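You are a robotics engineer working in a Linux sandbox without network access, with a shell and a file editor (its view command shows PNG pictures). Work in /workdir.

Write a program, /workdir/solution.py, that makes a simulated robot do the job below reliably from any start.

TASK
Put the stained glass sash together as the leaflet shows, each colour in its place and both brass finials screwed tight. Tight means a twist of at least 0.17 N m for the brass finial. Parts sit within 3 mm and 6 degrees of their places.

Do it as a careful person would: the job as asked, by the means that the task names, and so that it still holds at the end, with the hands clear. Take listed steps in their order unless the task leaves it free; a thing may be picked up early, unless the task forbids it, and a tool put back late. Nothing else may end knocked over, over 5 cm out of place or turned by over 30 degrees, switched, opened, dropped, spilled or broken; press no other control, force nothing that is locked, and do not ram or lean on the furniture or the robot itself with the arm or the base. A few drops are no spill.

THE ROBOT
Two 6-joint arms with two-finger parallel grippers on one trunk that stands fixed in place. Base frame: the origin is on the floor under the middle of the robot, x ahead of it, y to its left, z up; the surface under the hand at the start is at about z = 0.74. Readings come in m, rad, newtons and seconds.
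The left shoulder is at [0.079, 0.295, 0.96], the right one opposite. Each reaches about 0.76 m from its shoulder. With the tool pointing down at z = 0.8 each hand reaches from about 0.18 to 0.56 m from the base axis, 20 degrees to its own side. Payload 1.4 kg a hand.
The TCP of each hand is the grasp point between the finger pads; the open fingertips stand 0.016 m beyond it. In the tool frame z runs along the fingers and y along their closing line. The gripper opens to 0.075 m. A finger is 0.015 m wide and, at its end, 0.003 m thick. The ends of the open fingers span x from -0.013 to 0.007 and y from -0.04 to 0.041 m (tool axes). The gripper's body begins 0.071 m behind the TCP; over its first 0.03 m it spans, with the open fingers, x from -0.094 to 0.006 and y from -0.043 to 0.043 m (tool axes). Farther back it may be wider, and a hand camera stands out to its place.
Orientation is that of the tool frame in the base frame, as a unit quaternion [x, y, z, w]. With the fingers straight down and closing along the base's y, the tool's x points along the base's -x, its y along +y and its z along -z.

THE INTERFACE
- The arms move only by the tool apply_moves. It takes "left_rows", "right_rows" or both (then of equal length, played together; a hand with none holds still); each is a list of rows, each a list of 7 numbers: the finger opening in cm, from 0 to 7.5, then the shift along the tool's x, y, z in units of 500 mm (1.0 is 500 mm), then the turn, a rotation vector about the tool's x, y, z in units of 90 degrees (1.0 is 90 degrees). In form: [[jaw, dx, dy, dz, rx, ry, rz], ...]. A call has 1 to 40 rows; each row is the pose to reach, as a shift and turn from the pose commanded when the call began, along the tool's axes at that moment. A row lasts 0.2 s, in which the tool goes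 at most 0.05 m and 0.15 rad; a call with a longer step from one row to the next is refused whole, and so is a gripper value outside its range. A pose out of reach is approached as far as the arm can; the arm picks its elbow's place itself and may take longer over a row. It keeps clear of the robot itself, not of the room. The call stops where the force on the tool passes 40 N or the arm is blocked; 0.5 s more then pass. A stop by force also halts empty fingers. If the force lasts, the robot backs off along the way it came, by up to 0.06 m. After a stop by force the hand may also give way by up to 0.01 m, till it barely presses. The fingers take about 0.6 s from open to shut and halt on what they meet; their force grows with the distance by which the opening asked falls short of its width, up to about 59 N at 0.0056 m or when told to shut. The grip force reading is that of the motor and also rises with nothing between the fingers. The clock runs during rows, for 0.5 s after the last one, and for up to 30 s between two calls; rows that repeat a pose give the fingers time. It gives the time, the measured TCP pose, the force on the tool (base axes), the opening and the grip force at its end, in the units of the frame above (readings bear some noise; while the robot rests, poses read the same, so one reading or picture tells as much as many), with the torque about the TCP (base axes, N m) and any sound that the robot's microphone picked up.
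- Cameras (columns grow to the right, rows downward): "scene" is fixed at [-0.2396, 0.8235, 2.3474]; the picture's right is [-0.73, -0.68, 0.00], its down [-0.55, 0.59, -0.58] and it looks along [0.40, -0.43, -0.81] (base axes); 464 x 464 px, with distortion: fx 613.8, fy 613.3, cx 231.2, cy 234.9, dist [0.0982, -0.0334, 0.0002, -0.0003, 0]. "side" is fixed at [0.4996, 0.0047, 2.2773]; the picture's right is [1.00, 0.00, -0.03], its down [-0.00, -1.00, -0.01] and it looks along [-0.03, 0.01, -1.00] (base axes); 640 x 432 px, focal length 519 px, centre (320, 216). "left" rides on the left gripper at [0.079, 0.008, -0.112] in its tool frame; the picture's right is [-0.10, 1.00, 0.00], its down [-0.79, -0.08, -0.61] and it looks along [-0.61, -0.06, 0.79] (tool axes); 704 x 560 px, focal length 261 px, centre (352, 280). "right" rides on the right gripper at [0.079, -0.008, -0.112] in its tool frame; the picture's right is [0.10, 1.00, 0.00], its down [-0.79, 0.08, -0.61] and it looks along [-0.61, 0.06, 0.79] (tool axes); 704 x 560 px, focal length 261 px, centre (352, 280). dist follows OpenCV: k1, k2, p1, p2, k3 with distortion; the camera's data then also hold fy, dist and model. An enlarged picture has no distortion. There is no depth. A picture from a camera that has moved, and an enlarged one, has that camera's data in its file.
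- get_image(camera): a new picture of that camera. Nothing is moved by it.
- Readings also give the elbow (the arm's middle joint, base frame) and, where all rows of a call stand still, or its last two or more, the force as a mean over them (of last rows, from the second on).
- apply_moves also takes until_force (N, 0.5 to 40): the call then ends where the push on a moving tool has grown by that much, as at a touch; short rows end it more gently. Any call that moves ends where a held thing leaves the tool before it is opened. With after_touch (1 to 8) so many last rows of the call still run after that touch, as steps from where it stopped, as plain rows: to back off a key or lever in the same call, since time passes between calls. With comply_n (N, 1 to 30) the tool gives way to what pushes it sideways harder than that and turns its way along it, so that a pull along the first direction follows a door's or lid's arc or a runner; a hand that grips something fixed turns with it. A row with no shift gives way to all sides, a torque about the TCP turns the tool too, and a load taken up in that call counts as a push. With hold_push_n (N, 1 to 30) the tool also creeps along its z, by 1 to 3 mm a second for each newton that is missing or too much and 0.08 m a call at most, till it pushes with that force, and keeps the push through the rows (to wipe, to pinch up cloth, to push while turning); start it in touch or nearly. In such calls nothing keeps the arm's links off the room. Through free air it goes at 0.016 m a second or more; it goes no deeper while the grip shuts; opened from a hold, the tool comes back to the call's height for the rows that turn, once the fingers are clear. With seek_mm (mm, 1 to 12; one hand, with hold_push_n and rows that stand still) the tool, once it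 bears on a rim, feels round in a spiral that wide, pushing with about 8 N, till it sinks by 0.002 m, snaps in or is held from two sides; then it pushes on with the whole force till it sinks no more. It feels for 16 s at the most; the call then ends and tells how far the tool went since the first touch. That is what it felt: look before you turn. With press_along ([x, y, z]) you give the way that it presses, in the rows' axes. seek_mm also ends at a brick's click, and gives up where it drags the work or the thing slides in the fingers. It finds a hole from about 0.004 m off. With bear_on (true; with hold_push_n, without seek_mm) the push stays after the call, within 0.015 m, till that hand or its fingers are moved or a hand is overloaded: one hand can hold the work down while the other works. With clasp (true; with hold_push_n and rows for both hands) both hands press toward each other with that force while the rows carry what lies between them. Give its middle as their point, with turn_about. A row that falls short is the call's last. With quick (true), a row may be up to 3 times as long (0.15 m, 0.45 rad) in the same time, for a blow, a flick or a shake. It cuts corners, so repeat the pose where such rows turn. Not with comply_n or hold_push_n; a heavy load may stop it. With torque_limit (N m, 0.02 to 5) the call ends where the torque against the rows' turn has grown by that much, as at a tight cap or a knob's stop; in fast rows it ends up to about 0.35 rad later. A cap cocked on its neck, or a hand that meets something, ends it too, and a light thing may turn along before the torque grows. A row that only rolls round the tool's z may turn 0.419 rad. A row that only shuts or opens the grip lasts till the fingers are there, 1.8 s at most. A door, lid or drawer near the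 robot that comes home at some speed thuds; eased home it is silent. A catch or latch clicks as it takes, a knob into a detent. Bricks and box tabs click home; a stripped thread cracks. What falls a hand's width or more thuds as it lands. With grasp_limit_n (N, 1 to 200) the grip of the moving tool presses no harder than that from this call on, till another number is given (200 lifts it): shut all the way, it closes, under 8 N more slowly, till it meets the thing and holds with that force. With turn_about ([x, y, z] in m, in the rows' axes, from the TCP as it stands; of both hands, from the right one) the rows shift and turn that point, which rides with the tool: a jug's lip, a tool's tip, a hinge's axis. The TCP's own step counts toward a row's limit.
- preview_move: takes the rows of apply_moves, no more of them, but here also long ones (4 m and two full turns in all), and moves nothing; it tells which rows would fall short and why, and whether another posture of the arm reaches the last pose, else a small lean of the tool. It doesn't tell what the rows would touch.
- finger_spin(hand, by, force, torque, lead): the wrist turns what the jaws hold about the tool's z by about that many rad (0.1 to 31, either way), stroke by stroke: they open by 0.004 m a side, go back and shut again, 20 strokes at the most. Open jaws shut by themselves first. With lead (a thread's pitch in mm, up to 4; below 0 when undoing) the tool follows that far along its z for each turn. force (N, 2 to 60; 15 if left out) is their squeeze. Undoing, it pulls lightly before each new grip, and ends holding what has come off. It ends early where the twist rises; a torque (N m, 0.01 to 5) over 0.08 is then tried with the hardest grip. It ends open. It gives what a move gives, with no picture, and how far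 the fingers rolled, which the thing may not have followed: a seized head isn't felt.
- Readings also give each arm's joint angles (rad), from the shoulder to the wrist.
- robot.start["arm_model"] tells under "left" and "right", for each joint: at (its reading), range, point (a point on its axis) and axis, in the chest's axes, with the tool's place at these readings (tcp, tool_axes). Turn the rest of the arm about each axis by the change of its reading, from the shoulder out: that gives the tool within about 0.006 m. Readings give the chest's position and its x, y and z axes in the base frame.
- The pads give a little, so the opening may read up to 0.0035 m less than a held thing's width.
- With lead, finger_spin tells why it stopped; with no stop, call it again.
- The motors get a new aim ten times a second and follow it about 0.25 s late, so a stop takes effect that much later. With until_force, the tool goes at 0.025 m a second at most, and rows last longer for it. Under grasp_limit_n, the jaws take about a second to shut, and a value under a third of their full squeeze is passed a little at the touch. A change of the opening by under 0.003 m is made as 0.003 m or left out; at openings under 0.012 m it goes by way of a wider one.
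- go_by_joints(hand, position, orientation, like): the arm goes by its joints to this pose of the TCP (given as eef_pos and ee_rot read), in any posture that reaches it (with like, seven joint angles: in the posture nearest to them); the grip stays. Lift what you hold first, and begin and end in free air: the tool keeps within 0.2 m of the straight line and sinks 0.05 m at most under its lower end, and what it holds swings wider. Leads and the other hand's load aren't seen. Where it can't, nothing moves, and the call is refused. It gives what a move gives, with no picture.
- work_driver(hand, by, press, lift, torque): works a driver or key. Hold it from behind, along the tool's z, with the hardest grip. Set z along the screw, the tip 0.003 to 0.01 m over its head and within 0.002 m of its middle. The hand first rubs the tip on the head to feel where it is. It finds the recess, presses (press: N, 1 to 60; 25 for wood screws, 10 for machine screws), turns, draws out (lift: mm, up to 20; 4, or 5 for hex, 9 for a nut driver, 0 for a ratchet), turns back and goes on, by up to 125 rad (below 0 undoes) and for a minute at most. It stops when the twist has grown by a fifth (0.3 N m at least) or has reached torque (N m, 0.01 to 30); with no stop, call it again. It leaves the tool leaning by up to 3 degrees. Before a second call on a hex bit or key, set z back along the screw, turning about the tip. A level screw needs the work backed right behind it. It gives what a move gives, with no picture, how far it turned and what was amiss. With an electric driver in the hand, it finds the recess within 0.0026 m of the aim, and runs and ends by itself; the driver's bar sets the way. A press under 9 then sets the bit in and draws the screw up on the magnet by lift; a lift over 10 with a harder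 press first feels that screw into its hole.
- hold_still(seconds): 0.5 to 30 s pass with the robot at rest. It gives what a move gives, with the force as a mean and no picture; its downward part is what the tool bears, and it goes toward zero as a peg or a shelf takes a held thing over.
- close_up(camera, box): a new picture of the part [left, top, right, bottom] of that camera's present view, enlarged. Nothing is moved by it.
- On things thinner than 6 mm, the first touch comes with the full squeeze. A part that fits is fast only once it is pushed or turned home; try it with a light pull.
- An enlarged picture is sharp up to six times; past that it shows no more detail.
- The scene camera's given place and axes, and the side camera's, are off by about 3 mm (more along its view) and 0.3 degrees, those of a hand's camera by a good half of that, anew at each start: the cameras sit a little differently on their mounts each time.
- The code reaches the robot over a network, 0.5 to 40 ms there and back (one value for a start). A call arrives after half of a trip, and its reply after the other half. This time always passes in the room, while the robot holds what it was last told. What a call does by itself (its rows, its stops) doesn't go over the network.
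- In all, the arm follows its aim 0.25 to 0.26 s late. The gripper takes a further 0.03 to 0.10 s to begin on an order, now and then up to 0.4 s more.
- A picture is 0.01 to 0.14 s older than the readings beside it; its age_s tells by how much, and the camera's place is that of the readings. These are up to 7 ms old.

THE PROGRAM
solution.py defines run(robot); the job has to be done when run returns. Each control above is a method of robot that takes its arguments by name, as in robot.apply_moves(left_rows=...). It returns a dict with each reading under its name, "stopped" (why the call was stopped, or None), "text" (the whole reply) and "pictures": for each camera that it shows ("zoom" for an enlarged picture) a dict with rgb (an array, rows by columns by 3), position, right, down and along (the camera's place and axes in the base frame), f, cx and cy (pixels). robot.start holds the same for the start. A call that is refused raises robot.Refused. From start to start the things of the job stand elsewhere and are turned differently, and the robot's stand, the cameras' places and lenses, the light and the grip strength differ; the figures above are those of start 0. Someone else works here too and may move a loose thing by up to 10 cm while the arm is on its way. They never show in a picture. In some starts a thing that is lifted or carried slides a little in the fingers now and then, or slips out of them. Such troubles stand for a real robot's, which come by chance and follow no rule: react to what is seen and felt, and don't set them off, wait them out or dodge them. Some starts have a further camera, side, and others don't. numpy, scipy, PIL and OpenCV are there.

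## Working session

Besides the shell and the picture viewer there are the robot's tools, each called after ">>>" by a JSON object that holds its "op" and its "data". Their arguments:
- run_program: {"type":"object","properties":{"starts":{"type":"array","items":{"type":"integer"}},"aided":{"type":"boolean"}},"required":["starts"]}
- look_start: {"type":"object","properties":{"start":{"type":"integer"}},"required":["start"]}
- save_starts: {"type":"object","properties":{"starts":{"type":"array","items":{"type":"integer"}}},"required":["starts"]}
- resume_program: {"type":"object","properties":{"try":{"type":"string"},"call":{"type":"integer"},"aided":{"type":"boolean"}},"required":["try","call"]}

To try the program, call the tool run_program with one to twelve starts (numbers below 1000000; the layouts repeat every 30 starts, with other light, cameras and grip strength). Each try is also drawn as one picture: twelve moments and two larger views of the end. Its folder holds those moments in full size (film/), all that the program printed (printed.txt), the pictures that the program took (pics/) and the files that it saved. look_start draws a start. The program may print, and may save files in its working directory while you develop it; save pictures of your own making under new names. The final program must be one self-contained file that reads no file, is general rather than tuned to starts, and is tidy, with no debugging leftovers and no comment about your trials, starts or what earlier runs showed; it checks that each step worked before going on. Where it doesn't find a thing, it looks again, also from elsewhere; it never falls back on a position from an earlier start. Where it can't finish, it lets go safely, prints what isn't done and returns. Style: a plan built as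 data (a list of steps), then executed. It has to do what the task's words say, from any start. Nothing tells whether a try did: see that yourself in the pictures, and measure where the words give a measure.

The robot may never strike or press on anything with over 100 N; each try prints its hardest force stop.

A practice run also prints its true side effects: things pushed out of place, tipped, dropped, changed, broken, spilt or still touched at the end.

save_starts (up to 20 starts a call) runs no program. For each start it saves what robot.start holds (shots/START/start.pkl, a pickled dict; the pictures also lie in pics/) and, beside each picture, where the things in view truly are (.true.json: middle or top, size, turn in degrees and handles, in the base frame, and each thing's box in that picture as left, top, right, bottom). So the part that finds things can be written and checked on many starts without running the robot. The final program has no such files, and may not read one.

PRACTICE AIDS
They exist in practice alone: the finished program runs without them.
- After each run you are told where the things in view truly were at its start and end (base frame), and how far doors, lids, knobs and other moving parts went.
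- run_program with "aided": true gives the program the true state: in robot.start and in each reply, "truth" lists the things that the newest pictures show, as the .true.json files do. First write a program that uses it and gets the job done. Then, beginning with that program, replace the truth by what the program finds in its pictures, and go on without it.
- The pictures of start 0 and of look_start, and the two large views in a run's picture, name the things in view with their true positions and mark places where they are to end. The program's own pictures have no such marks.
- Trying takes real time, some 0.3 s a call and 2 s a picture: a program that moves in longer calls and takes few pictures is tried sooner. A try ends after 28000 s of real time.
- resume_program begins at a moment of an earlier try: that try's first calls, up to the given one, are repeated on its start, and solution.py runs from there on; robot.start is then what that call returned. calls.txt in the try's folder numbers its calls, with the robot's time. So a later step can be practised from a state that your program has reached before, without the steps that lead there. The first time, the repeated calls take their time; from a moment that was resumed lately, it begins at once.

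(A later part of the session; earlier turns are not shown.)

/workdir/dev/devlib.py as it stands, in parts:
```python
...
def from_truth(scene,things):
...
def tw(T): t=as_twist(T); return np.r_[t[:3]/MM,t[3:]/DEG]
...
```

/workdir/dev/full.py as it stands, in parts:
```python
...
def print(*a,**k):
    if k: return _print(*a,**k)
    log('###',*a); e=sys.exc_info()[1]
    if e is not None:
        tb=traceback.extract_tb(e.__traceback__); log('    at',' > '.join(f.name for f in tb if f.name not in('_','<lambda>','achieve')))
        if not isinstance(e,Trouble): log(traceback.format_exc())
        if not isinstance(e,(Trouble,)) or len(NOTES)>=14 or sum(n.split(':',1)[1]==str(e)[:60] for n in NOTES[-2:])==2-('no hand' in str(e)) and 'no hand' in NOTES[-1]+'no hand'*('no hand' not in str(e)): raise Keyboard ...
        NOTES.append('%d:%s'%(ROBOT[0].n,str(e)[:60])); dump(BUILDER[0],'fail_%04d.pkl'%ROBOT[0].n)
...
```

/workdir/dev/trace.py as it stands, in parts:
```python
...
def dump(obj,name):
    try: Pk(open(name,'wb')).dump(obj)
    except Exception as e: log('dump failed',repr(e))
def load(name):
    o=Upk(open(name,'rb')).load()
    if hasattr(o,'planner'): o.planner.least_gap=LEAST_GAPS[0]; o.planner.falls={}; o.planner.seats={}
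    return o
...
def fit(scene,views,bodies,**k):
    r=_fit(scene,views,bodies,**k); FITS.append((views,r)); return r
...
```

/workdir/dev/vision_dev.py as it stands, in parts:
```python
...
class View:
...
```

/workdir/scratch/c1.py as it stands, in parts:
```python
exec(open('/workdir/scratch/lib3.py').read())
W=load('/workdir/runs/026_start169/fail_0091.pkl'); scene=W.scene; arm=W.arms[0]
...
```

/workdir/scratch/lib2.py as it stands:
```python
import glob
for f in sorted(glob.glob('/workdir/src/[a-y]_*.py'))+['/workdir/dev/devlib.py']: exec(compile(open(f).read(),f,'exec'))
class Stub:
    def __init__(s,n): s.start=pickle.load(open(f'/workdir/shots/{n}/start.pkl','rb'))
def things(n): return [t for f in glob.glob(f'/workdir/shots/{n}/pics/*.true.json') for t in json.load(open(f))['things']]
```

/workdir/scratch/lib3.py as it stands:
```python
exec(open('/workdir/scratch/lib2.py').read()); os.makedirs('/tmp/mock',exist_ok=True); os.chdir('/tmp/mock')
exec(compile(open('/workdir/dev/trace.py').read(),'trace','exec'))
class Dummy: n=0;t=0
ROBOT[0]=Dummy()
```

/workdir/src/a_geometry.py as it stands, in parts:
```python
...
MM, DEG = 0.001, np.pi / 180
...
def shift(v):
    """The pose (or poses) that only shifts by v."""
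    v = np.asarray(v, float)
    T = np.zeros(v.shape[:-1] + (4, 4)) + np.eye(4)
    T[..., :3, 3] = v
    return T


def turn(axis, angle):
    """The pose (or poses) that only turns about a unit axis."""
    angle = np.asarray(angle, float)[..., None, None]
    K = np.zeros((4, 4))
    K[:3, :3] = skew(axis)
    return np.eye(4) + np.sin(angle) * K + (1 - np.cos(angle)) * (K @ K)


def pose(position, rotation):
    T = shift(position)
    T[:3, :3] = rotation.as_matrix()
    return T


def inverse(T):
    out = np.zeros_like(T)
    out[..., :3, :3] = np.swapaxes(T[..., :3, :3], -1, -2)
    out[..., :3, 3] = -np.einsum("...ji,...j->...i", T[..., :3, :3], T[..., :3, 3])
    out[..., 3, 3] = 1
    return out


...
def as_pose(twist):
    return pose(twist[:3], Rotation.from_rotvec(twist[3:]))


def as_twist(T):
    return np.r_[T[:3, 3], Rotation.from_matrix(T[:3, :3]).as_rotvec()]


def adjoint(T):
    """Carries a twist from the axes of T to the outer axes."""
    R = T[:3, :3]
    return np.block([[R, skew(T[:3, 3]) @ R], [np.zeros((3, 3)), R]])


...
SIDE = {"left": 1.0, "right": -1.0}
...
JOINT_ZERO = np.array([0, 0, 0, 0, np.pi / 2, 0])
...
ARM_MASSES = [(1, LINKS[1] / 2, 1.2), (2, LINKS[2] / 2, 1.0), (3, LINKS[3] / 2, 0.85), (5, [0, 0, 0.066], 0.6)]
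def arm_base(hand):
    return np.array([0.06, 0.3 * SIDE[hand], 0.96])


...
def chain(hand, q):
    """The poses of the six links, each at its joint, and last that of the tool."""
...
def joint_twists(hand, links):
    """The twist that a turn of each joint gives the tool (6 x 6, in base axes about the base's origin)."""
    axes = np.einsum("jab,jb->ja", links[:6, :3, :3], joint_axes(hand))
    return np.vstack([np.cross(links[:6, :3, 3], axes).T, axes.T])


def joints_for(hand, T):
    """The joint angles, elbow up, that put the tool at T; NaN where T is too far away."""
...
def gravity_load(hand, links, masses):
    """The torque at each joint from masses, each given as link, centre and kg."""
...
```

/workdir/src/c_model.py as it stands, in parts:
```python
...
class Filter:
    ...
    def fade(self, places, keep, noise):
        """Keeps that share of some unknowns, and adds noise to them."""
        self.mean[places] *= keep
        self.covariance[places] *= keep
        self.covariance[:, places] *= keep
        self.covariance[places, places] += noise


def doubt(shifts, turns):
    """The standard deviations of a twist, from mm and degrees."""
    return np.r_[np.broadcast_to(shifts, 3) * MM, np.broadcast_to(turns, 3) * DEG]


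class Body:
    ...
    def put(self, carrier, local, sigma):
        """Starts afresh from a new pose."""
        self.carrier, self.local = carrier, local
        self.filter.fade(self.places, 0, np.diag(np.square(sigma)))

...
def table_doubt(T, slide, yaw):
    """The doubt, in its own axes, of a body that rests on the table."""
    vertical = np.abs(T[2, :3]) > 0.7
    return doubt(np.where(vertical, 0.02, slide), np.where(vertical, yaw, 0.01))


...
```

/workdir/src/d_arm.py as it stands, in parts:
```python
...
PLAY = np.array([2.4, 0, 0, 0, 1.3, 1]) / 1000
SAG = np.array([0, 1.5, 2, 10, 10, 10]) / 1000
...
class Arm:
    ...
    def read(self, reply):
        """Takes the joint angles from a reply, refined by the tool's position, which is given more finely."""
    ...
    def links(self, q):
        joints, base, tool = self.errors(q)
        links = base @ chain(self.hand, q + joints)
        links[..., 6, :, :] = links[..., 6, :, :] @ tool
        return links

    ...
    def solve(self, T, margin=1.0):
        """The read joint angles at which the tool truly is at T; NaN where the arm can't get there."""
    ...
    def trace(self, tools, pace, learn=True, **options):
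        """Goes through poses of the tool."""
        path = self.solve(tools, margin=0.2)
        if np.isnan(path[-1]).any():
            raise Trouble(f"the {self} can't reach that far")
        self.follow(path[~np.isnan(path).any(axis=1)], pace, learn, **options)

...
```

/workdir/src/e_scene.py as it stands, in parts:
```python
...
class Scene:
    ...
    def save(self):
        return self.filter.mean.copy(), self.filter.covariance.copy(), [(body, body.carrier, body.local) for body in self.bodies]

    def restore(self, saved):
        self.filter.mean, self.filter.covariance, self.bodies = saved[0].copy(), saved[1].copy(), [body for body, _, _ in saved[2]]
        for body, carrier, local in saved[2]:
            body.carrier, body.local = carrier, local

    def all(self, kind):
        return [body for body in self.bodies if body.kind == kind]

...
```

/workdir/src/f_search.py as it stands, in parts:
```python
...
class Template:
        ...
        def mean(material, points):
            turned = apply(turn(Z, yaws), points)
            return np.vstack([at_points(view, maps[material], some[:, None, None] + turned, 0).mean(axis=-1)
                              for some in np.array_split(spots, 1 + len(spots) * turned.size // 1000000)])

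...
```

```bash
cd /workdir && cat > scratch/c2.py <<'E'
exec(open('/workdir/scratch/lib3.py').read())
for n in map(int,sys.argv[1:]):
    W=load(sorted(glob.glob('/workdir/runs/026_start%d/state_*.pkl'%n))[1]); scene=W.scene; F=scene.filter
    data=pickle.load(open('/workdir/runs/029_start%d/cal.pkl'%n,'rb')); arms={a.hand:a for a in W.arms}
    guess=[]
    for hand,q,qo,slack,pic,q0,now,reply in data:
        a=arms[hand]; a.q=q; a.slack=slack; guess.append(a.pose().copy())
    scene.bodies=scene.all('leaflet'); old=len(F.mean); from_truth(scene,things(n%30)); scene.bodies=[b for b in scene.bodies if b.kind!='finial']
    for b in scene.bodies:
        if b.carrier is None and b.kind!='leaflet': b.put(None,b.pose(),table_doubt(b.pose(),.35,.3))
    F.mean[:old]=0; F.covariance[:old]=0; F.covariance[:,:old]=0
    def est(a,q,G,pic,sig):
        a.q=q; M=a.links(q)[6]@inverse(as_pose(F.mean[a.drift])); v=View(pic,a.camera); best=None
        F.fade(a.drift,0,np.diag(sig**2)); saved=scene.save()
        for g in G:
            scene.restore(saved); F.mean[a.drift]=as_twist(inverse(M)@g)
            r=fit(scene,[v],scene.bodies); m=np.median(list(r.values()) or [0])
            if best is None or m>best[0]: best=(m,scene.save())
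            if m>.5: break
        scene.restore(best[1] if best[0]>.4 else saved); T=a.pose().copy(); C=F.covariance[a.drift,a.drift].copy()
        return best[0],T,C
    res=[None]*len(data)
    for rnd in range(2):
        for i,(hand,q,qo,slack,pic,q0,now,reply) in enumerate(data):
            a=arms[hand]; a.other.q=qo; a.slack=slack; R=chain(hand,q)[6]; g=guess[i].copy(); g2=g.copy(); g2[:3,3]=R[:3,3]-.005*Z
            G=[res[i][5]] if rnd and res[i][4]>.4 else []
            m,T,C=est(a,q,G+[g2,g,shift(.012*X)@g,shift(-.012*X)@g2],pic,doubt(7,1.2) if not G else doubt(4,1))
            extra=None
            if rnd and now is not None: extra=(q0,)+est(a,q0,[T@inverse(R)@chain(hand,q0)[6]],now,doubt(7,1.5))
            res[i]=(hand,q,slack,R,m,T,C,extra,reply)
    pickle.dump(res,open('/workdir/scratch/cal_%d.pkl'%n,'wb')); print(n,len(res),sum(r[4]>.4 for r in res),np.median([r[4] for r in res]),flush=True)
E
export OMP_NUM_THREADS=1; (time python scratch/c2.py 169 172 152) > scratch/o1.txt 2>&1 & (python scratch/c2.py 155 164 166) > scratch/o2.txt 2>&1; wait; tail -n 8 scratch/o1.txt scratch/o2.txt
```

```text
==> scratch/o1.txt <==
169 68 68 0.6121607100814784
172 68 68 0.5972412773416969
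152 68 68 0.6083379989347409

real	5m26.631s
user	5m22.561s
sys	0m0.357s

==> scratch/o2.txt <==
155 68 68 0.6147421667185413
164 68 68 0.5848727127137889
166 68 68 0.6220968536295088
```

```bash
cd /workdir && cat > scratch/c3.py <<'E'
exec(open('/workdir/scratch/lib3.py').read())
def get(n,hand):
    res=[r for r in pickle.load(open('/workdir/scratch/cal_%d.pkl'%n,'rb')) if r[0]==hand and r[4]>.45]
    q=np.array([r[1] for r in res]); sl=np.array([r[2] for r in res]); R=np.array([r[3] for r in res]); T=np.array([r[5] for r in res])
    return q,sl,R,T,res
if __name__=='__main__':
  for n,hand in ((169,'left'),(172,'left')):
    q,sl,R,T,res=get(n,hand)
    for i in np.argsort(q[:,2]):
        H=turn(Z,SIDE[hand]*q[i,0])[:3,:3]
        print(q[i],'pitch %.2f'%(q[i,1:4].sum()),'p',(T[i,:3,3]-R[i,:3,3]).round(4)*1000,'r(head)',(H@tw(T[i]@inverse(R[i]))[3:]),'dq',((joints_for(hand,T[i])-q[i])*1000).round(0),'sd %.1f'%(np.sqrt(np.trace(res[i][6][:3,:3]))*1000))
    print()
E
python scratch/c3.py
```

```text
[0.59 0.88 0.63 1.36 1.94 1.81] pitch 2.88 p [  3.   15.  -13.7] r(head) [0.25 4.22 1.5 ] dq [ -25.  109. -168.  133.    5.    0.] sd 0.6
[0.48 0.93 0.65 1.37 0.98 0.41] pitch 2.94 p [  2.3   4.1 -10.8] r(head) [0.89 5.88 1.4 ] dq [-6. nan nan nan 18. 19.] sd 0.4
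[-0.58  0.95  0.69  1.41  1.    1.89] pitch 3.06 p [  5.2  -9.8 -14.9] r(head) [-0.29  5.7   1.26] dq [  22.  106. -147.  112.   -4.   52.] sd 0.5
[ 0.71  0.74  0.74  1.22  1.83 -1.89] pitch 2.70 p [  1.8  11.5 -20.7] r(head) [-0.11  4.25  1.83] dq [-17.  58. -48.  68.   5.  15.] sd 0.5
[ 0.71  0.74  0.75  1.22  1.83 -1.89] pitch 2.70 p [  1.8  11.4 -20.7] r(head) [-0.11  4.27  1.82] dq [-17.  59. -50.  69.   5.  15.] sd 0.5
[ 0.64  0.9   0.8   1.26  1.6  -1.15] pitch 2.97 p [ -1.3  10.9 -11.7] r(head) [0.65 4.65 2.01] dq [ -12.   96. -134.  120.   15.   21.] sd 0.4
[0.34 0.64 1.03 0.95 1.53 0.13] pitch 2.62 p [  4.5   5.1 -12.5] r(head) [-0.18  5.05  2.14] dq [ -11.  125. -185.  147.   10.   24.] sd 0.3
[-0.6   0.31  1.26  1.11  1.13 -0.85] pitch 2.68 p [  7.8 -14.1 -12.2] r(head) [-0.62  5.78  1.82] dq [ 40.  75. -75.  69.  18.  77.] sd 0.6
[0.77 0.47 1.27 1.1  2.19 0.6 ] pitch 2.84 p [ 9.6 11.3 -8.1] r(head) [0.35 3.84 1.3 ] dq [-32.  67. -73.  64.   4. -14.] sd 0.4
[-0.68  0.81  1.3   1.21  1.08  0.61] pitch 3.32 p [ 10.8 -11.1  -6.2] r(head) [0.39 5.76 1.24] dq [  33.   89. -109.   91.   -6.   62.] sd 0.7
[ 0.82  0.33  1.38  0.61  1.34 -0.05] pitch 2.31 p [  8.2   6.7 -18.7] r(head) [-0.45  5.91  1.86] dq [-21.  83. -93. 111.   3.  13.] sd 0.8
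[0.28 0.36 1.4  1.11 1.33 1.33] pitch 2.88 p [  3.5   6.  -12.5] r(head) [0.26 5.28 1.66] dq [-13.  81. -81.  88.   8.  14.] sd 0.4
[ 0.14  0.3   1.4   1.48  1.68 -1.02] pitch 3.18 p [ 0.  -1.6 -5.4] r(head) [0.69 3.79 1.58] dq [  7.  69. -57.  59.   9.  36.] sd 0.7
[0.3  0.21 1.52 0.99 1.56 0.38] pitch 2.72 p [  4.7   5.3 -11.4] r(head) [-0.16  4.86  2.07] dq [-16.  88. -83.  80.   6.  19.] sd 0.3
[-0.27  0.61  1.54  0.76  0.89 -1.51] pitch 2.91 p [  0.5 -10.3  -8.6] r(head) [0.14 5.91 1.79] dq [ 26.  66. -89.  82.  12.  71.] sd 0.3
[ 0.56  0.25  1.55  1.38  0.96 -1.36] pitch 3.19 p [-2.2  7.8 -4.5] r(head) [1.27 5.52 1.63] dq [ -8.  54. -46.  73.  21.  28.] sd 0.6
[-0.54  0.1   1.81  0.98  1.5   0.53] pitch 2.89 p [ 5.7 -5.7 -9.9] r(head) [-0.52  5.04  2.07] dq [ 19.  85. -62.  60.   2.  56.] sd 0.5
[ 0.55  0.13  1.81  0.62  1.36 -1.65] pitch 2.57 p [ -0.1   7.  -19.8] r(head) [-0.33  5.08  2.06] dq [-10.  61. -36.  59.   8.  26.] sd 0.4
[ 0.55  0.13  1.81  0.62  1.36 -1.65] pitch 2.57 p [ -0.1   7.  -19.9] r(head) [-0.33  5.1   2.05] dq [-10.  61. -37.  60.   8.  25.] sd 0.4
[0.38 0.02 1.86 1.09 0.99 1.77] pitch 2.97 p [  4.1   7.  -14.3] r(head) [0.6  5.69 1.18] dq [-21.  69. -35.  66.  11.  -2.] sd 0.6
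[0.38 0.02 1.86 1.09 0.99 1.77] pitch 2.97 p [  4.1   6.9 -14.1] r(head) [0.63 5.71 1.17] dq [-21.  69. -36.  67.  12.  -2.] sd 0.6
[ 0.65  0.33  1.86 -0.11  1.77 -0.21] pitch 2.09 p [ 11.2   4.7 -19.3] r(head) [-1.06  4.67  1.31] dq [-24.  77. -92. 100. -10.  15.] sd 0.4
[ 0.83  0.11  1.92  1.06  2.17 -1.45] pitch 3.09 p [ 5.9 13.5 -8.8] r(head) [0.86 3.29 1.49] dq [-39.  38.   1.   8.  16. -17.] sd 0.3
[-0.29 -0.4   1.95  1.33  1.32 -1.67] pitch 2.88 p [ -1.1  -9.7 -13.1] r(head) [-0.22  4.84  1.67] dq [50. 49.  5. 10. 12. 81.] sd 0.6
[-0.58  0.2   1.96  0.29  0.87  1.55] pitch 2.45 p [ 14.6  -4.4 -17.1] r(head) [-1.03  6.44  1.02] dq [ 30.  86. -68.  53.  14.  65.] sd 0.6
[ 0.5  -0.05  1.98  0.95  1.92 -1.79] pitch 2.88 p [  0.1   7.2 -14. ] r(head) [0.08 3.64 1.52] dq [-18.  54. -11.  23.   4.   9.] sd 0.4
[ 0.7  -0.33  2.03  0.88  1.64  1.69] pitch 2.58 p [ 10.3  15.1 -18.7] r(head) [-0.46  4.92  1.91] dq [-70.  57.  -7.  34. -22. -29.] sd 0.7
[ 0.71 -0.34  2.04  0.96  2.03  0.76] pitch 2.66 p [  9.8  13.6 -11.7] r(head) [-0.26  3.88  1.75] dq [-71.  55.  -9.   5. -20. -39.] sd 0.5
[0.81 0.3  2.11 0.17 2.24 1.53] pitch 2.58 p [ 14.   17.8 -13.6] r(head) [-0.28  3.71  1.43] dq [-59.  49. -38.  32. -20. -35.] sd 0.3
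[ 0.22 -0.29  2.15  0.75  2.06  1.52] pitch 2.61 p [  4.8   9.1 -13.1] r(head) [-0.64  3.65  1.34] dq [-39.  70. -29.  18. -16. -11.] sd 0.5
[-0.15 -0.31  2.25  0.25  1.55 -1.43] pitch 2.19 p [  8.7  -4.4 -23.2] r(head) [-1.72  4.58  1.5 ] dq [ 21.  92. -38.  25.  19.  54.] sd 0.4
[ 0.61 -0.31  2.27  0.21  1.86  0.05] pitch 2.17 p [ 10.8   3.9 -17. ] r(head) [-1.04  4.4   1.03] dq [-37.  89. -49.  38. -25.   2.] sd 0.4
[ 0.06 -0.24  2.28  0.17  1.02  1.11] pitch 2.21 p [ 14.1   2.2 -17.1] r(head) [-1.03  6.05  1.43] dq [ -9. 106. -63.  48.   1.  28.] sd 0.4
[ 0.58 -0.05  2.34 -0.2   1.22 -1.31] pitch 2.09 p [  7.    2.8 -23.7] r(head) [-0.91  5.48  1.52] dq [-13.  75. -51.  64.   3.  21.] sd 0.5

[0.59 0.88 0.62 1.36 1.95 1.81] pitch 2.86 p [ -1.4  11.3 -11. ] r(head) [ 1.07  5.54 -3.72] dq [ -18.  127. -220.  156.   -2.  -91.] sd 0.3
[0.48 0.93 0.63 1.39 0.98 0.41] pitch 2.95 p [ 5.  10.7 -6.4] r(head) [ 0.81  0.92 -3.07] dq [ -18.  151. -273.  187.    3.  -88.] sd 0.5
[-0.58  0.93  0.71  1.45  1.    1.9 ] pitch 3.09 p [  0.4 -10.8  -3.3] r(head) [-0.37  1.16 -3.57] dq [  16.   73. -121.   99.   -8.  -56.] sd 0.5
[ 0.71  0.74  0.74  1.21  1.83 -1.89] pitch 2.69 p [  7.    5.1 -10.5] r(head) [ 1.54  5.33 -3.74] dq [ -20.  108. -178.  139.   -9.  -92.] sd 0.5
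[-0.6   0.98  0.81  1.41  1.35 -1.  ] pitch 3.21 p [ 4.5 -8.3 -1.3] r(head) [-1.39  2.42 -4.03] dq [  16.   78. -135.  112.  -19.  -58.] sd 0.6
[0.1  0.65 0.91 1.46 1.71 1.17] pitch 3.02 p [-3.1  2.3 -3.5] r(head) [-0.12  4.29 -4.42] dq [  -5.   95. -148.  117.   -9.  -82.] sd 0.6
[0.22 0.85 1.1  0.74 1.   0.15] pitch 2.69 p [ 3.7  4.7 -6.9] r(head) [ 1.52  1.22 -3.24] dq [  -5.   82. -141.  123.   -1.  -79.] sd 0.3
[ 0.65  0.63  1.23  0.91  2.13 -1.66] pitch 2.78 p [ 7.6  1.3 -7.8] r(head) [ 0.86  6.44 -3.62] dq [-14.  68. -98.  94. -10. -92.] sd 0.3
[ 0.26  0.65  1.26  0.92  1.96 -0.19] pitch 2.83 p [ 2.5  3.2 -2.2] r(head) [ 0.57  5.33 -4.05] dq [  -5.   73. -114.  105.  -11.  -81.] sd 0.3
[0.72 0.36 1.27 1.35 1.83 1.12] pitch 2.98 p [ 4.  11.2 -4. ] r(head) [ 0.58  4.93 -3.91] dq [-25.  62. -73.  72.  -1. -97.] sd 0.5
[-0.36  0.36  1.33  1.05  1.31 -1.62] pitch 2.74 p [ 2.4 -5.5 -7. ] r(head) [ 0.88  2.75 -3.71] dq [ 10.  53. -65.  76.  -6. -58.] sd 0.6
[0.94 0.59 1.54 0.52 1.38 1.5 ] pitch 2.65 p [ 11.5  14.7 -13.3] r(head) [ 2.52  3.22 -3.46] dq [ -35.   52.  -69.   92.   -2. -107.] sd 0.5
[ 0.24  0.64  1.55 -0.07  1.08 -0.65] pitch 2.12 p [  7.3   3.1 -11.9] r(head) [ 3.35  1.79 -2.22] dq [ -5.  56. -92. 105.  -4. -83.] sd 0.4
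[ 0.28  0.35  1.58  1.2   1.64 -1.59] pitch 3.13 p [ 4.  -0.1 -2.5] r(head) [-0.66  3.83 -4.01] dq [ -8.  62. -78.  79. -10. -78.] sd 0.3
[ 0.74  0.27  1.65  1.01  1.07 -1.78] pitch 2.93 p [ 5.9  6.1 -6.7] r(head) [ 1.1   1.49 -3.52] dq [-22.  49. -48.  72.   4. -97.] sd 0.9
[0.29 0.45 1.71 0.96 2.02 0.47] pitch 3.12 p [1.8 4.5 2.1] r(head) [-0.58  5.26 -4.01] dq [ -9.  56. -80.  78. -10. -88.] sd 0.4
[0.39 0.42 1.75 0.7  1.95 1.48] pitch 2.88 p [-2.2  5.7 -5.4] r(head) [ 0.84  5.39 -4.05] dq [-11.  54. -73.  81.  -4. -89.] sd 0.4
[-0.48  0.3   1.76  0.97  0.89  1.84] pitch 3.02 p [ 0.6 -9.  -3.2] r(head) [-0.02  0.7  -3.2 ] dq [ 20.  34. -34.  42.  -4. -46.] sd 0.7
[ 0.33 -0.07  1.8   0.99  1.79  0.22] pitch 2.73 p [ 1.6  6.2 -3.8] r(head) [ 1.31  4.43 -3.86] dq [-14.  55. -48.  52.  -9. -86.] sd 0.5
[-0.51 -0.    1.81  1.48  1.47 -1.71] pitch 3.28 p [  7.  -11.6   0.3] r(head) [-1.64  2.92 -4.13] dq [ 38.  44. -41.  52. -23. -39.] sd 0.8
[ 0.85  0.36  1.83  1.14  2.09 -1.39] pitch 3.33 p [ 9.5  2.9 -1.6] r(head) [-1.21  5.6  -3.39] dq [ -28.   47.  -55.   55.   -1. -103.] sd 0.3
[0.38 0.02 1.86 1.09 0.99 1.77] pitch 2.97 p [ 2.5  4.8 -5.1] r(head) [ 0.95  0.9  -3.17] dq [-16.  54. -49.  58.   7. -87.] sd 0.8
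[ 0.97 -0.04  1.92  0.52  2.17  1.24] pitch 2.40 p [  9.4  11.9 -14.5] r(head) [ 2.7   6.6  -2.69] dq [ -40.   43.  -25.   32.  -20. -117.] sd 0.6
[-0.26 -0.09  1.93  0.93  1.17  0.12] pitch 2.77 p [ 0.2 -1.2 -4.8] r(head) [ 1.02  1.58 -3.38] dq [ 12.  45. -33.  38.   1. -54.] sd 0.6
[-0.28 -0.4   1.95  1.32  1.32 -1.66] pitch 2.87 p [ 2.7 -8.4 -4.8] r(head) [ 0.43  2.6  -4.04] dq [ 36.  42. -18.  31.  -2. -36.] sd 0.7
[ 0.5  -0.04  1.98  0.95  1.92 -1.78] pitch 2.88 p [ 5.   1.4 -6.7] r(head) [ 0.41  5.35 -3.69] dq [-19.  57. -47.  53. -11. -88.] sd 0.4
[ 0.74  0.07  2.08  0.14  1.96 -0.11] pitch 2.29 p [ 9.3 10.1 -9.7] r(head) [ 3.24  5.51 -2.84] dq [ -30.   50.  -44.   51.  -18. -104.] sd 0.4
[ 0.68  0.05  2.1   0.39  0.89 -0.76] pitch 2.54 p [ 9.2  5.4 -8.8] r(head) [ 2.12  0.93 -2.92] dq [ -23.   59.  -58.   82.   -8. -107.] sd 0.6
[ 0.89  0.22  2.1  -0.12  1.23  1.22] pitch 2.20 p [ 11.6   8.1 -18.9] r(head) [ 3.82  2.66 -2.43] dq [ -32.   53.  -54.   82.  -16. -105.] sd 0.8
[ 0.95 -0.34  2.14  0.93  1.84 -1.68] pitch 2.74 p [ 8.  5. -8.] r(head) [ 1.4   5.23 -3.76] dq [ -45.   48.  -20.   34.  -15. -116.] sd 0.5
[-0.13 -0.05  2.21  0.48  1.05 -1.76] pitch 2.65 p [ 3.2 -6.1 -7. ] r(head) [ 1.43  1.5  -3.45] dq [ 18.  51. -42.  45.   3. -57.] sd 0.3
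[ 0.53 -0.15  2.28  0.08  2.07  1.64] pitch 2.21 p [  4.4   3.9 -18.4] r(head) [ 3.32  6.2  -2.52] dq [-19.  60. -39.  41. -13. -97.] sd 0.7
[ 0.06 -0.24  2.28  0.17  1.02  1.11] pitch 2.21 p [  5.3   0.8 -14.2] r(head) [ 2.94  1.2  -2.15] dq [  2.  62. -36.  34.   4. -73.] sd 0.5
[ 0.93  0.22  2.31 -0.    1.72 -1.63] pitch 2.52 p [ 10.2   6.8 -10.9] r(head) [ 2.37  4.92 -3.64] dq [ -39.   47.  -47.   69.  -21. -111.] sd 0.3
```

```bash
cd /workdir && cat > scratch/c4.py <<'E'
exec(open('/workdir/scratch/c3.py').read().split('if __name__')[0])
def design(hand,q,sl):
    L=chain(hand,q); A=adjoint(shift(-L[6,:3,3])); J=A@joint_twists(hand,L); load=gravity_load(hand,L,ARM_MASSES); P=np.diag([1,1,1,0,0,0.])
    return dict(off=J,sag=J*load,play=-J*sl,base=np.eye(6,3),tool=A@adjoint(L[6]),pos=P@J,possag=P@J*load,
      links=np.hstack([(A@adjoint(L[k]))[:,:3] for k in range(5)]),tilts=np.hstack([(A@adjoint(L[k]))[:,3:] for k in range(5)]),baserot=(A@adjoint(shift(arm_base(hand))))[:,3:],
      wrist=(A@adjoint(L[4]))[:,:3],sin=J*np.sin(q),cos=J*np.cos(q),gain=J*(q-JOINT_ZERO),
      aff=np.hstack([np.eye(6,3)*v for v in L[6,:3,3]-arm_base(hand)-[.35,0,-.1]]))
PRI=dict(off=[.05]*6,sag=SAG*.6,play=PLAY*.5,base=[.01]*3,tool=doubt(4,.5),pos=[.05]*6,possag=[0,.003,.003,.01,.01,.01],links=[.01]*15,tilts=[.02]*15,baserot=[.01]*3,wrist=[.02]*3,sin=[.02]*6,cos=[.02]*6,gain=[.02]*6,aff=[.03]*9)
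Wt=np.repeat([1/.0007,1/(.1*DEG)],3)
DATA={}
for n in (169,172,152,155,164,166):
    for hand in SIDE:
        q,sl,R,T,res=get(n,hand); e=np.array([np.r_[t[:3,3]-r[:3,3],as_twist(t@inverse(r))[3:]] for t,r in zip(T,R)])
        DATA[n,hand]=(q,e,[design(hand,a,b) for a,b in zip(q,sl)])
def run_(names,elb=1.0,show=False):
    out=[]
    for key,(q,e,D) in DATA.items():
        k=np.flatnonzero(q[:,2]>elb); pri=np.concatenate([PRI[x] for x in names])
        A=np.array([np.hstack([D[i][x] for x in names]) for i in k]); y=e[k]-np.array([D[i]['sag']@SAG+D[i]['play']@PLAY for i in k])
        def sol(A,y): B=(A*Wt[:,None]).reshape(-1,len(pri))*pri; return pri*np.linalg.solve(B.T@B+np.eye(len(pri)),B.T@(y*Wt).ravel())
        x=sol(A,y); loo=np.array([y[i]-A[i]@sol(np.delete(A,i,0),np.delete(y,i,0)) for i in range(len(k))])
        out.append((np.sqrt((loo[:,:3]**2).sum(1).mean())*1000,np.sqrt((loo[:,3:]**2).sum(1).mean())/DEG))
        if show: print(key,' | '.join(nm+' '+' '.join('%.0f'%v for v in p*1000) for nm,p in zip(names,np.split(x,np.cumsum([len(PRI[x]) for x in names])))))
    out=np.array(out); print('%-45s'%'+'.join(names),'pos',out[:,0].round(1),'%.2f'%out[:,0].mean(),'rot %.2f'%out[:,1].mean())
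if __name__=='__main__':
    B=['off','sag','play','base','tool']
    for ex in ([],['pos'],['wrist'],['links'],['links','tilts'],['baserot'],['pos','possag'],['aff'],['pos','aff'],['sin','cos'],['gain'],['pos','gain'],['links','tilts','aff','sin','cos']): run_(B+ex)
    run_(B,show=True); run_(B+['pos'],show=True)
E
OMP_NUM_THREADS=1 python scratch/c4.py
```

```text
off+sag+play+base+tool                        pos [1.2 1.2 1.5 1.1 1.1 1.5 1.1 2.  1.8 1.7 1.9 1.3] 1.45 rot 0.46
off+sag+play+base+tool+pos                    pos [1.2 1.1 1.5 1.  1.  1.4 1.1 1.9 1.7 1.6 1.9 1.1] 1.39 rot 0.46
off+sag+play+base+tool+wrist                  pos [1.2 1.2 1.5 1.  1.  1.4 1.1 1.9 1.7 1.6 1.9 1.1] 1.39 rot 0.46
off+sag+play+base+tool+links                  pos [1.2 1.2 1.6 1.  1.1 1.5 1.2 1.8 1.7 1.5 1.8 1. ] 1.38 rot 0.46
off+sag+play+base+tool+links+tilts            pos [1.3 1.2 1.6 1.1 1.2 1.5 1.3 1.8 1.9 1.5 1.9 1.1] 1.45 rot 0.43
off+sag+play+base+tool+baserot                pos [0.8 0.9 1.  0.6 0.6 0.8 0.6 0.7 0.7 1.  0.6 0.7] 0.75 rot 0.14
off+sag+play+base+tool+pos+possag             pos [1.2 1.1 1.5 1.  1.  1.5 1.1 1.9 1.7 1.6 1.7 1.1] 1.37 rot 0.46
off+sag+play+base+tool+aff                    pos [1.2 1.2 1.2 0.8 0.9 1.1 0.7 1.4 1.5 1.3 1.1 1.1] 1.12 rot 0.46
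off+sag+play+base+tool+pos+aff                pos [0.9 1.  1.1 0.8 0.7 1.  0.6 1.  1.1 1.2 0.7 0.9] 0.93 rot 0.46
off+sag+play+base+tool+sin+cos                pos [1.4 1.2 1.6 1.2 1.2 1.5 1.2 2.1 1.9 1.7 2.  1.3] 1.52 rot 0.48
off+sag+play+base+tool+gain                   pos [1.3 1.2 1.5 1.1 1.1 1.5 1.1 2.1 1.8 1.7 1.9 1.3] 1.48 rot 0.46
off+sag+play+base+tool+pos+gain               pos [1.3 1.2 1.5 1.  1.1 1.4 1.1 1.9 1.8 1.6 1.9 1.2] 1.42 rot 0.46
off+sag+play+base+tool+links+tilts+aff+sin+cos pos [1.  1.1 1.2 1.1 0.9 1.1 1.  1.2 1.5 1.3 1.3 1. ] 1.15 rot 0.45
(169, 'left') off 5 -9 -2 79 11 35 | sag 0 -1 -1 -0 -15 -0 | play 1 0 0 0 1 -0 | base 18 1 -4 | tool -4 -1 5 -3 1 -1
(169, 'right') off -5 -7 -11 31 -10 39 | sag 0 -1 -0 0 -5 -0 | play 1 0 0 0 -1 -0 | base 6 -1 -3 | tool -0 -0 0 -2 3 1
(172, 'left') off -9 -5 5 60 -7 -81 | sag 0 -1 -2 3 -0 -0 | play 0 0 0 0 -0 -1 | base 15 -4 -3 | tool -1 0 -1 1 -4 2
(172, 'right') off -11 -5 -21 -12 -30 2 | sag 0 -1 1 1 -9 -0 | play 0 0 0 0 -1 -0 | base -5 -1 -1 | tool 1 -1 0 1 -4 0
(152, 'left') off 6 -8 4 9 22 4 | sag 0 -1 -2 2 -1 -0 | play 0 0 0 0 -1 -1 | base 4 -1 -1 | tool 1 -0 -2 -4 -1 -0
(152, 'right') off -10 -4 -6 45 -18 -37 | sag 0 -1 0 1 -9 0 | play 0 0 0 0 0 0 | base 11 2 -2 | tool -3 -1 -2 -2 3 -1
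(155, 'left') off 2 -10 -7 -25 15 4 | sag 0 -0 -0 1 3 -0 | play 1 0 0 0 -1 -0 | base -5 -1 1 | tool 4 -0 1 -2 5 -0
(155, 'right') off 5 -7 -6 3 38 -36 | sag 0 -0 0 1 -21 0 | play 0 0 0 0 -0 0 | base 2 5 0 | tool -2 -0 -0 -2 -4 -1
(164, 'left') off 0 -14 1 -8 9 -12 | sag 0 -0 0 2 -12 0 | play 0 0 0 0 -1 0 | base 1 -1 0 | tool -1 -1 -0 -1 -3 1
(164, 'right') off -5 -9 -13 -16 -8 -28 | sag 0 -0 3 1 -21 -0 | play -1 0 0 0 -1 -0 | base -1 1 2 | tool -1 -1 3 -0 -0 -1
(166, 'left') off 4 -13 -0 -34 15 2 | sag 0 -0 -1 2 -8 0 | play -0 0 0 0 -0 -0 | base -7 -1 0 | tool 0 -0 -2 1 -3 0
(166, 'right') off 5 -7 -9 -24 31 -23 | sag 0 -0 -0 2 -12 -0 | play 1 0 0 0 1 -1 | base -6 4 1 | tool 0 0 -3 -2 -2 -1
off+sag+play+base+tool                        pos [1.2 1.2 1.5 1.1 1.1 1.5 1.1 2.  1.8 1.7 1.9 1.3] 1.45 rot 0.46
(169, 'left') off 5 6 10 51 11 34 | sag 0 -1 -1 -0 -14 -0 | play 1 0 0 0 1 -0 | base 18 2 -4 | tool -4 -0 5 -2 1 -1 | pos 2 -16 -12 28 -1 3
(169, 'right') off -6 -0 -2 19 -10 38 | sag 0 -1 -1 0 -4 -0 | play 1 0 0 0 -1 -0 | base 7 -2 -2 | tool -0 -0 0 -2 3 1 | pos 1 -5 -7 14 -4 -3
(172, 'left') off -10 8 11 41 -7 -81 | sag 0 -1 -3 3 0 -0 | play 0 0 0 0 -0 -1 | base 15 -4 -2 | tool -2 0 -1 1 -4 2 | pos 2 -11 -8 22 1 -0
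(172, 'right') off -12 -7 -15 -11 -30 1 | sag 0 -1 -0 1 -8 -0 | play 0 0 0 0 -1 -0 | base -5 -2 -1 | tool 1 -1 0 1 -4 0 | pos 2 5 -3 1 -3 -6
(152, 'left') off 6 -2 3 6 22 3 | sag 0 -1 -2 2 -1 -0 | play 0 0 0 0 -1 -1 | base 4 -1 -0 | tool 1 -0 -2 -4 -1 -0 | pos 0 -3 1 5 -1 2
(152, 'right') off -12 6 5 31 -18 -38 | sag 0 -1 -1 1 -8 0 | play 0 0 0 0 -0 0 | base 12 1 -1 | tool -3 -1 -2 -2 3 -1 | pos 2 -7 -8 18 -4 -6
(155, 'left') off 2 -11 -11 -19 15 4 | sag 0 -0 -0 1 3 -0 | play 1 0 0 0 -1 -0 | base -5 -1 2 | tool 4 -0 1 -2 5 -0 | pos -0 4 3 -4 -3 2
(155, 'right') off 4 -4 -7 2 37 -37 | sag 0 -0 0 1 -21 0 | play 0 0 0 0 -0 0 | base 2 4 1 | tool -2 -0 -0 -2 -4 -1 | pos 1 0 -3 6 -8 -1
(164, 'left') off 0 -10 -5 -6 9 -12 | sag 0 -0 0 2 -12 0 | play 0 0 0 0 -1 0 | base 1 -1 1 | tool -1 -1 -0 -1 -3 1 | pos -1 -1 4 3 -3 5
(164, 'right') off -6 -9 -13 -12 -8 -28 | sag 0 -0 2 0 -21 -0 | play -1 0 0 0 -0 -0 | base -1 0 2 | tool -1 -1 3 -1 -1 -1 | pos 1 3 -1 0 -6 -7
(166, 'left') off 3 -13 -10 -23 15 2 | sag 0 -0 -1 2 -8 0 | play -0 0 0 0 -0 -0 | base -7 -1 1 | tool 0 -0 -2 1 -3 0 | pos 0 4 7 -7 -3 2
(166, 'right') off 4 -9 -12 -17 31 -23 | sag 0 -1 -0 2 -12 -0 | play 1 0 0 0 1 -1 | base -5 3 1 | tool 0 0 -3 -2 -1 -1 | pos 1 5 2 -3 -3 1
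off+sag+play+base+tool+pos                    pos [1.2 1.1 1.5 1.  1.  1.4 1.1 1.9 1.7 1.6 1.9 1.1] 1.39 rot 0.46
```

```bash
cd /workdir && cat > scratch/c5.py <<'E'
exec(open('/workdir/scratch/c4.py').read().split("if __name__")[0].replace("exec(open('/workdir/scratch/c3.py').read().split('","exec(open('/workdir/scratch/c3.py').read().split('if __name__')[0]) #",1)) if 0 else exec(open('/workdir/scratch/c4.py').read().rsplit("if __name__",1)[0])
B=['off','sag','play','base','tool','baserot']
run_(B,show=True)
for ex in (['pos'],['wrist'],['links'],['tilts'],['aff'],['sin','cos'],['gain'],['possag']): run_(B+ex)
for rm in B[1:-1]: run_([b for b in B if b!=rm])
E
OMP_NUM_THREADS=1 python scratch/c5.py
```

```text
(169, 'left') off 6 3 -3 79 8 37 | sag 0 -1 -0 -0 7 0 | play 1 0 0 0 0 -0 | base 19 2 -4 | tool -4 -0 6 -3 1 -1 | baserot -1 -15 -0
(169, 'right') off -4 2 -7 30 -12 41 | sag 0 -1 -1 -0 8 0 | play 1 0 0 0 0 -0 | base 6 -2 -2 | tool -0 -1 0 -1 3 1 | baserot -0 -10 -0
(172, 'left') off -8 4 -1 61 -10 -78 | sag 0 -1 -1 1 15 0 | play 0 0 0 0 -1 -1 | base 15 -4 -2 | tool -2 0 -0 1 -3 2 | baserot -0 -13 0
(172, 'right') off -9 3 -14 -12 -33 5 | sag 0 -1 -0 -0 7 0 | play 0 0 0 0 -0 -0 | base -4 -2 -1 | tool 1 -1 1 1 -4 0 | baserot -1 -11 -0
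(152, 'left') off 6 6 3 8 20 5 | sag 0 -1 -1 0 13 -0 | play 0 0 0 0 -0 -0 | base 4 -1 -0 | tool 1 -0 -1 -3 -1 -0 | baserot -1 -15 -0
(152, 'right') off -8 6 1 44 -21 -33 | sag 0 -1 -1 -0 11 -0 | play 1 0 0 0 -0 -0 | base 12 1 -1 | tool -3 -1 -1 -2 3 -1 | baserot -2 -14 -0
(155, 'left') off 3 6 -1 -25 13 7 | sag 0 -1 -1 0 12 0 | play 1 0 0 0 -0 -0 | base -5 -1 1 | tool 3 -0 1 -2 4 -0 | baserot 0 -14 -0
(155, 'right') off 7 18 -1 4 31 -30 | sag 0 -1 -1 -1 13 -0 | play 0 0 0 0 -0 -0 | base 2 3 -0 | tool -2 -0 0 -1 -1 -1 | baserot 3 -26 0
(164, 'left') off 1 12 10 -8 4 -9 | sag 0 -1 -1 -0 6 0 | play -0 0 0 0 0 0 | base 1 -1 -0 | tool -1 -1 0 -1 -2 0 | baserot -2 -28 -0
(164, 'right') off -1 6 4 -16 -12 -22 | sag 0 -1 -0 -2 9 0 | play 0 0 0 0 -1 0 | base -1 -1 2 | tool -1 -1 3 -1 -2 -0 | baserot -2 -17 -0
(166, 'left') off 3 10 -1 -34 9 5 | sag 0 -1 -1 0 11 0 | play 0 0 0 0 -0 -0 | base -7 -0 0 | tool 0 -0 -1 1 -2 -0 | baserot -0 -22 -0
(166, 'right') off 7 2 -5 -23 29 -19 | sag 0 -1 -1 1 10 0 | play 0 0 0 0 -0 -0 | base -5 3 0 | tool 0 0 -3 -3 -2 -1 | baserot 1 -12 0
off+sag+play+base+tool+baserot                pos [0.8 0.9 1.  0.6 0.6 0.8 0.6 0.7 0.7 1.  0.6 0.7] 0.75 rot 0.14
off+sag+play+base+tool+baserot+pos            pos [0.8 0.9 1.  0.6 0.6 0.8 0.6 0.7 0.8 1.  0.6 0.7] 0.76 rot 0.15
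off+sag+play+base+tool+baserot+wrist          pos [0.8 0.9 1.  0.6 0.6 0.8 0.6 0.7 0.7 1.  0.6 0.7] 0.75 rot 0.15
off+sag+play+base+tool+baserot+links          pos [0.9 1.  1.  0.6 0.7 0.8 0.6 0.7 0.7 1.  0.6 0.7] 0.77 rot 0.15
off+sag+play+base+tool+baserot+tilts          pos [0.8 0.9 1.  0.6 0.7 0.8 0.6 0.6 0.7 1.  0.6 0.7] 0.76 rot 0.15
off+sag+play+base+tool+baserot+aff            pos [0.9 1.  1.  0.7 0.7 0.9 0.6 0.7 0.8 1.  0.6 0.8] 0.79 rot 0.15
off+sag+play+base+tool+baserot+sin+cos        pos [0.9 0.9 1.  0.6 0.6 0.8 0.6 0.6 0.8 0.9 0.6 0.8] 0.76 rot 0.15
off+sag+play+base+tool+baserot+gain           pos [0.8 0.9 1.  0.6 0.6 0.8 0.6 0.6 0.8 0.9 0.6 0.7] 0.75 rot 0.15
off+sag+play+base+tool+baserot+possag         pos [0.8 0.9 1.  0.6 0.6 0.8 0.6 0.7 0.7 1.  0.6 0.7] 0.75 rot 0.14
off+play+base+tool+baserot                    pos [0.9 1.2 1.3 1.  1.  1.1 0.9 1.1 1.  1.2 0.9 1. ] 1.05 rot 0.21
off+sag+base+tool+baserot                     pos [0.9 0.9 1.  0.7 0.7 0.9 0.6 0.7 0.7 1.  0.7 0.8] 0.79 rot 0.15
off+sag+play+tool+baserot                     pos [8.7 3.1 7.2 2.6 1.9 5.1 2.3 1.9 0.9 1.  3.3 3.2] 3.44 rot 0.27
off+sag+play+base+baserot                     pos [5.3 1.1 1.9 1.6 1.5 3.  3.5 1.6 1.6 2.4 0.8 1.6] 2.16 rot 0.24
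```

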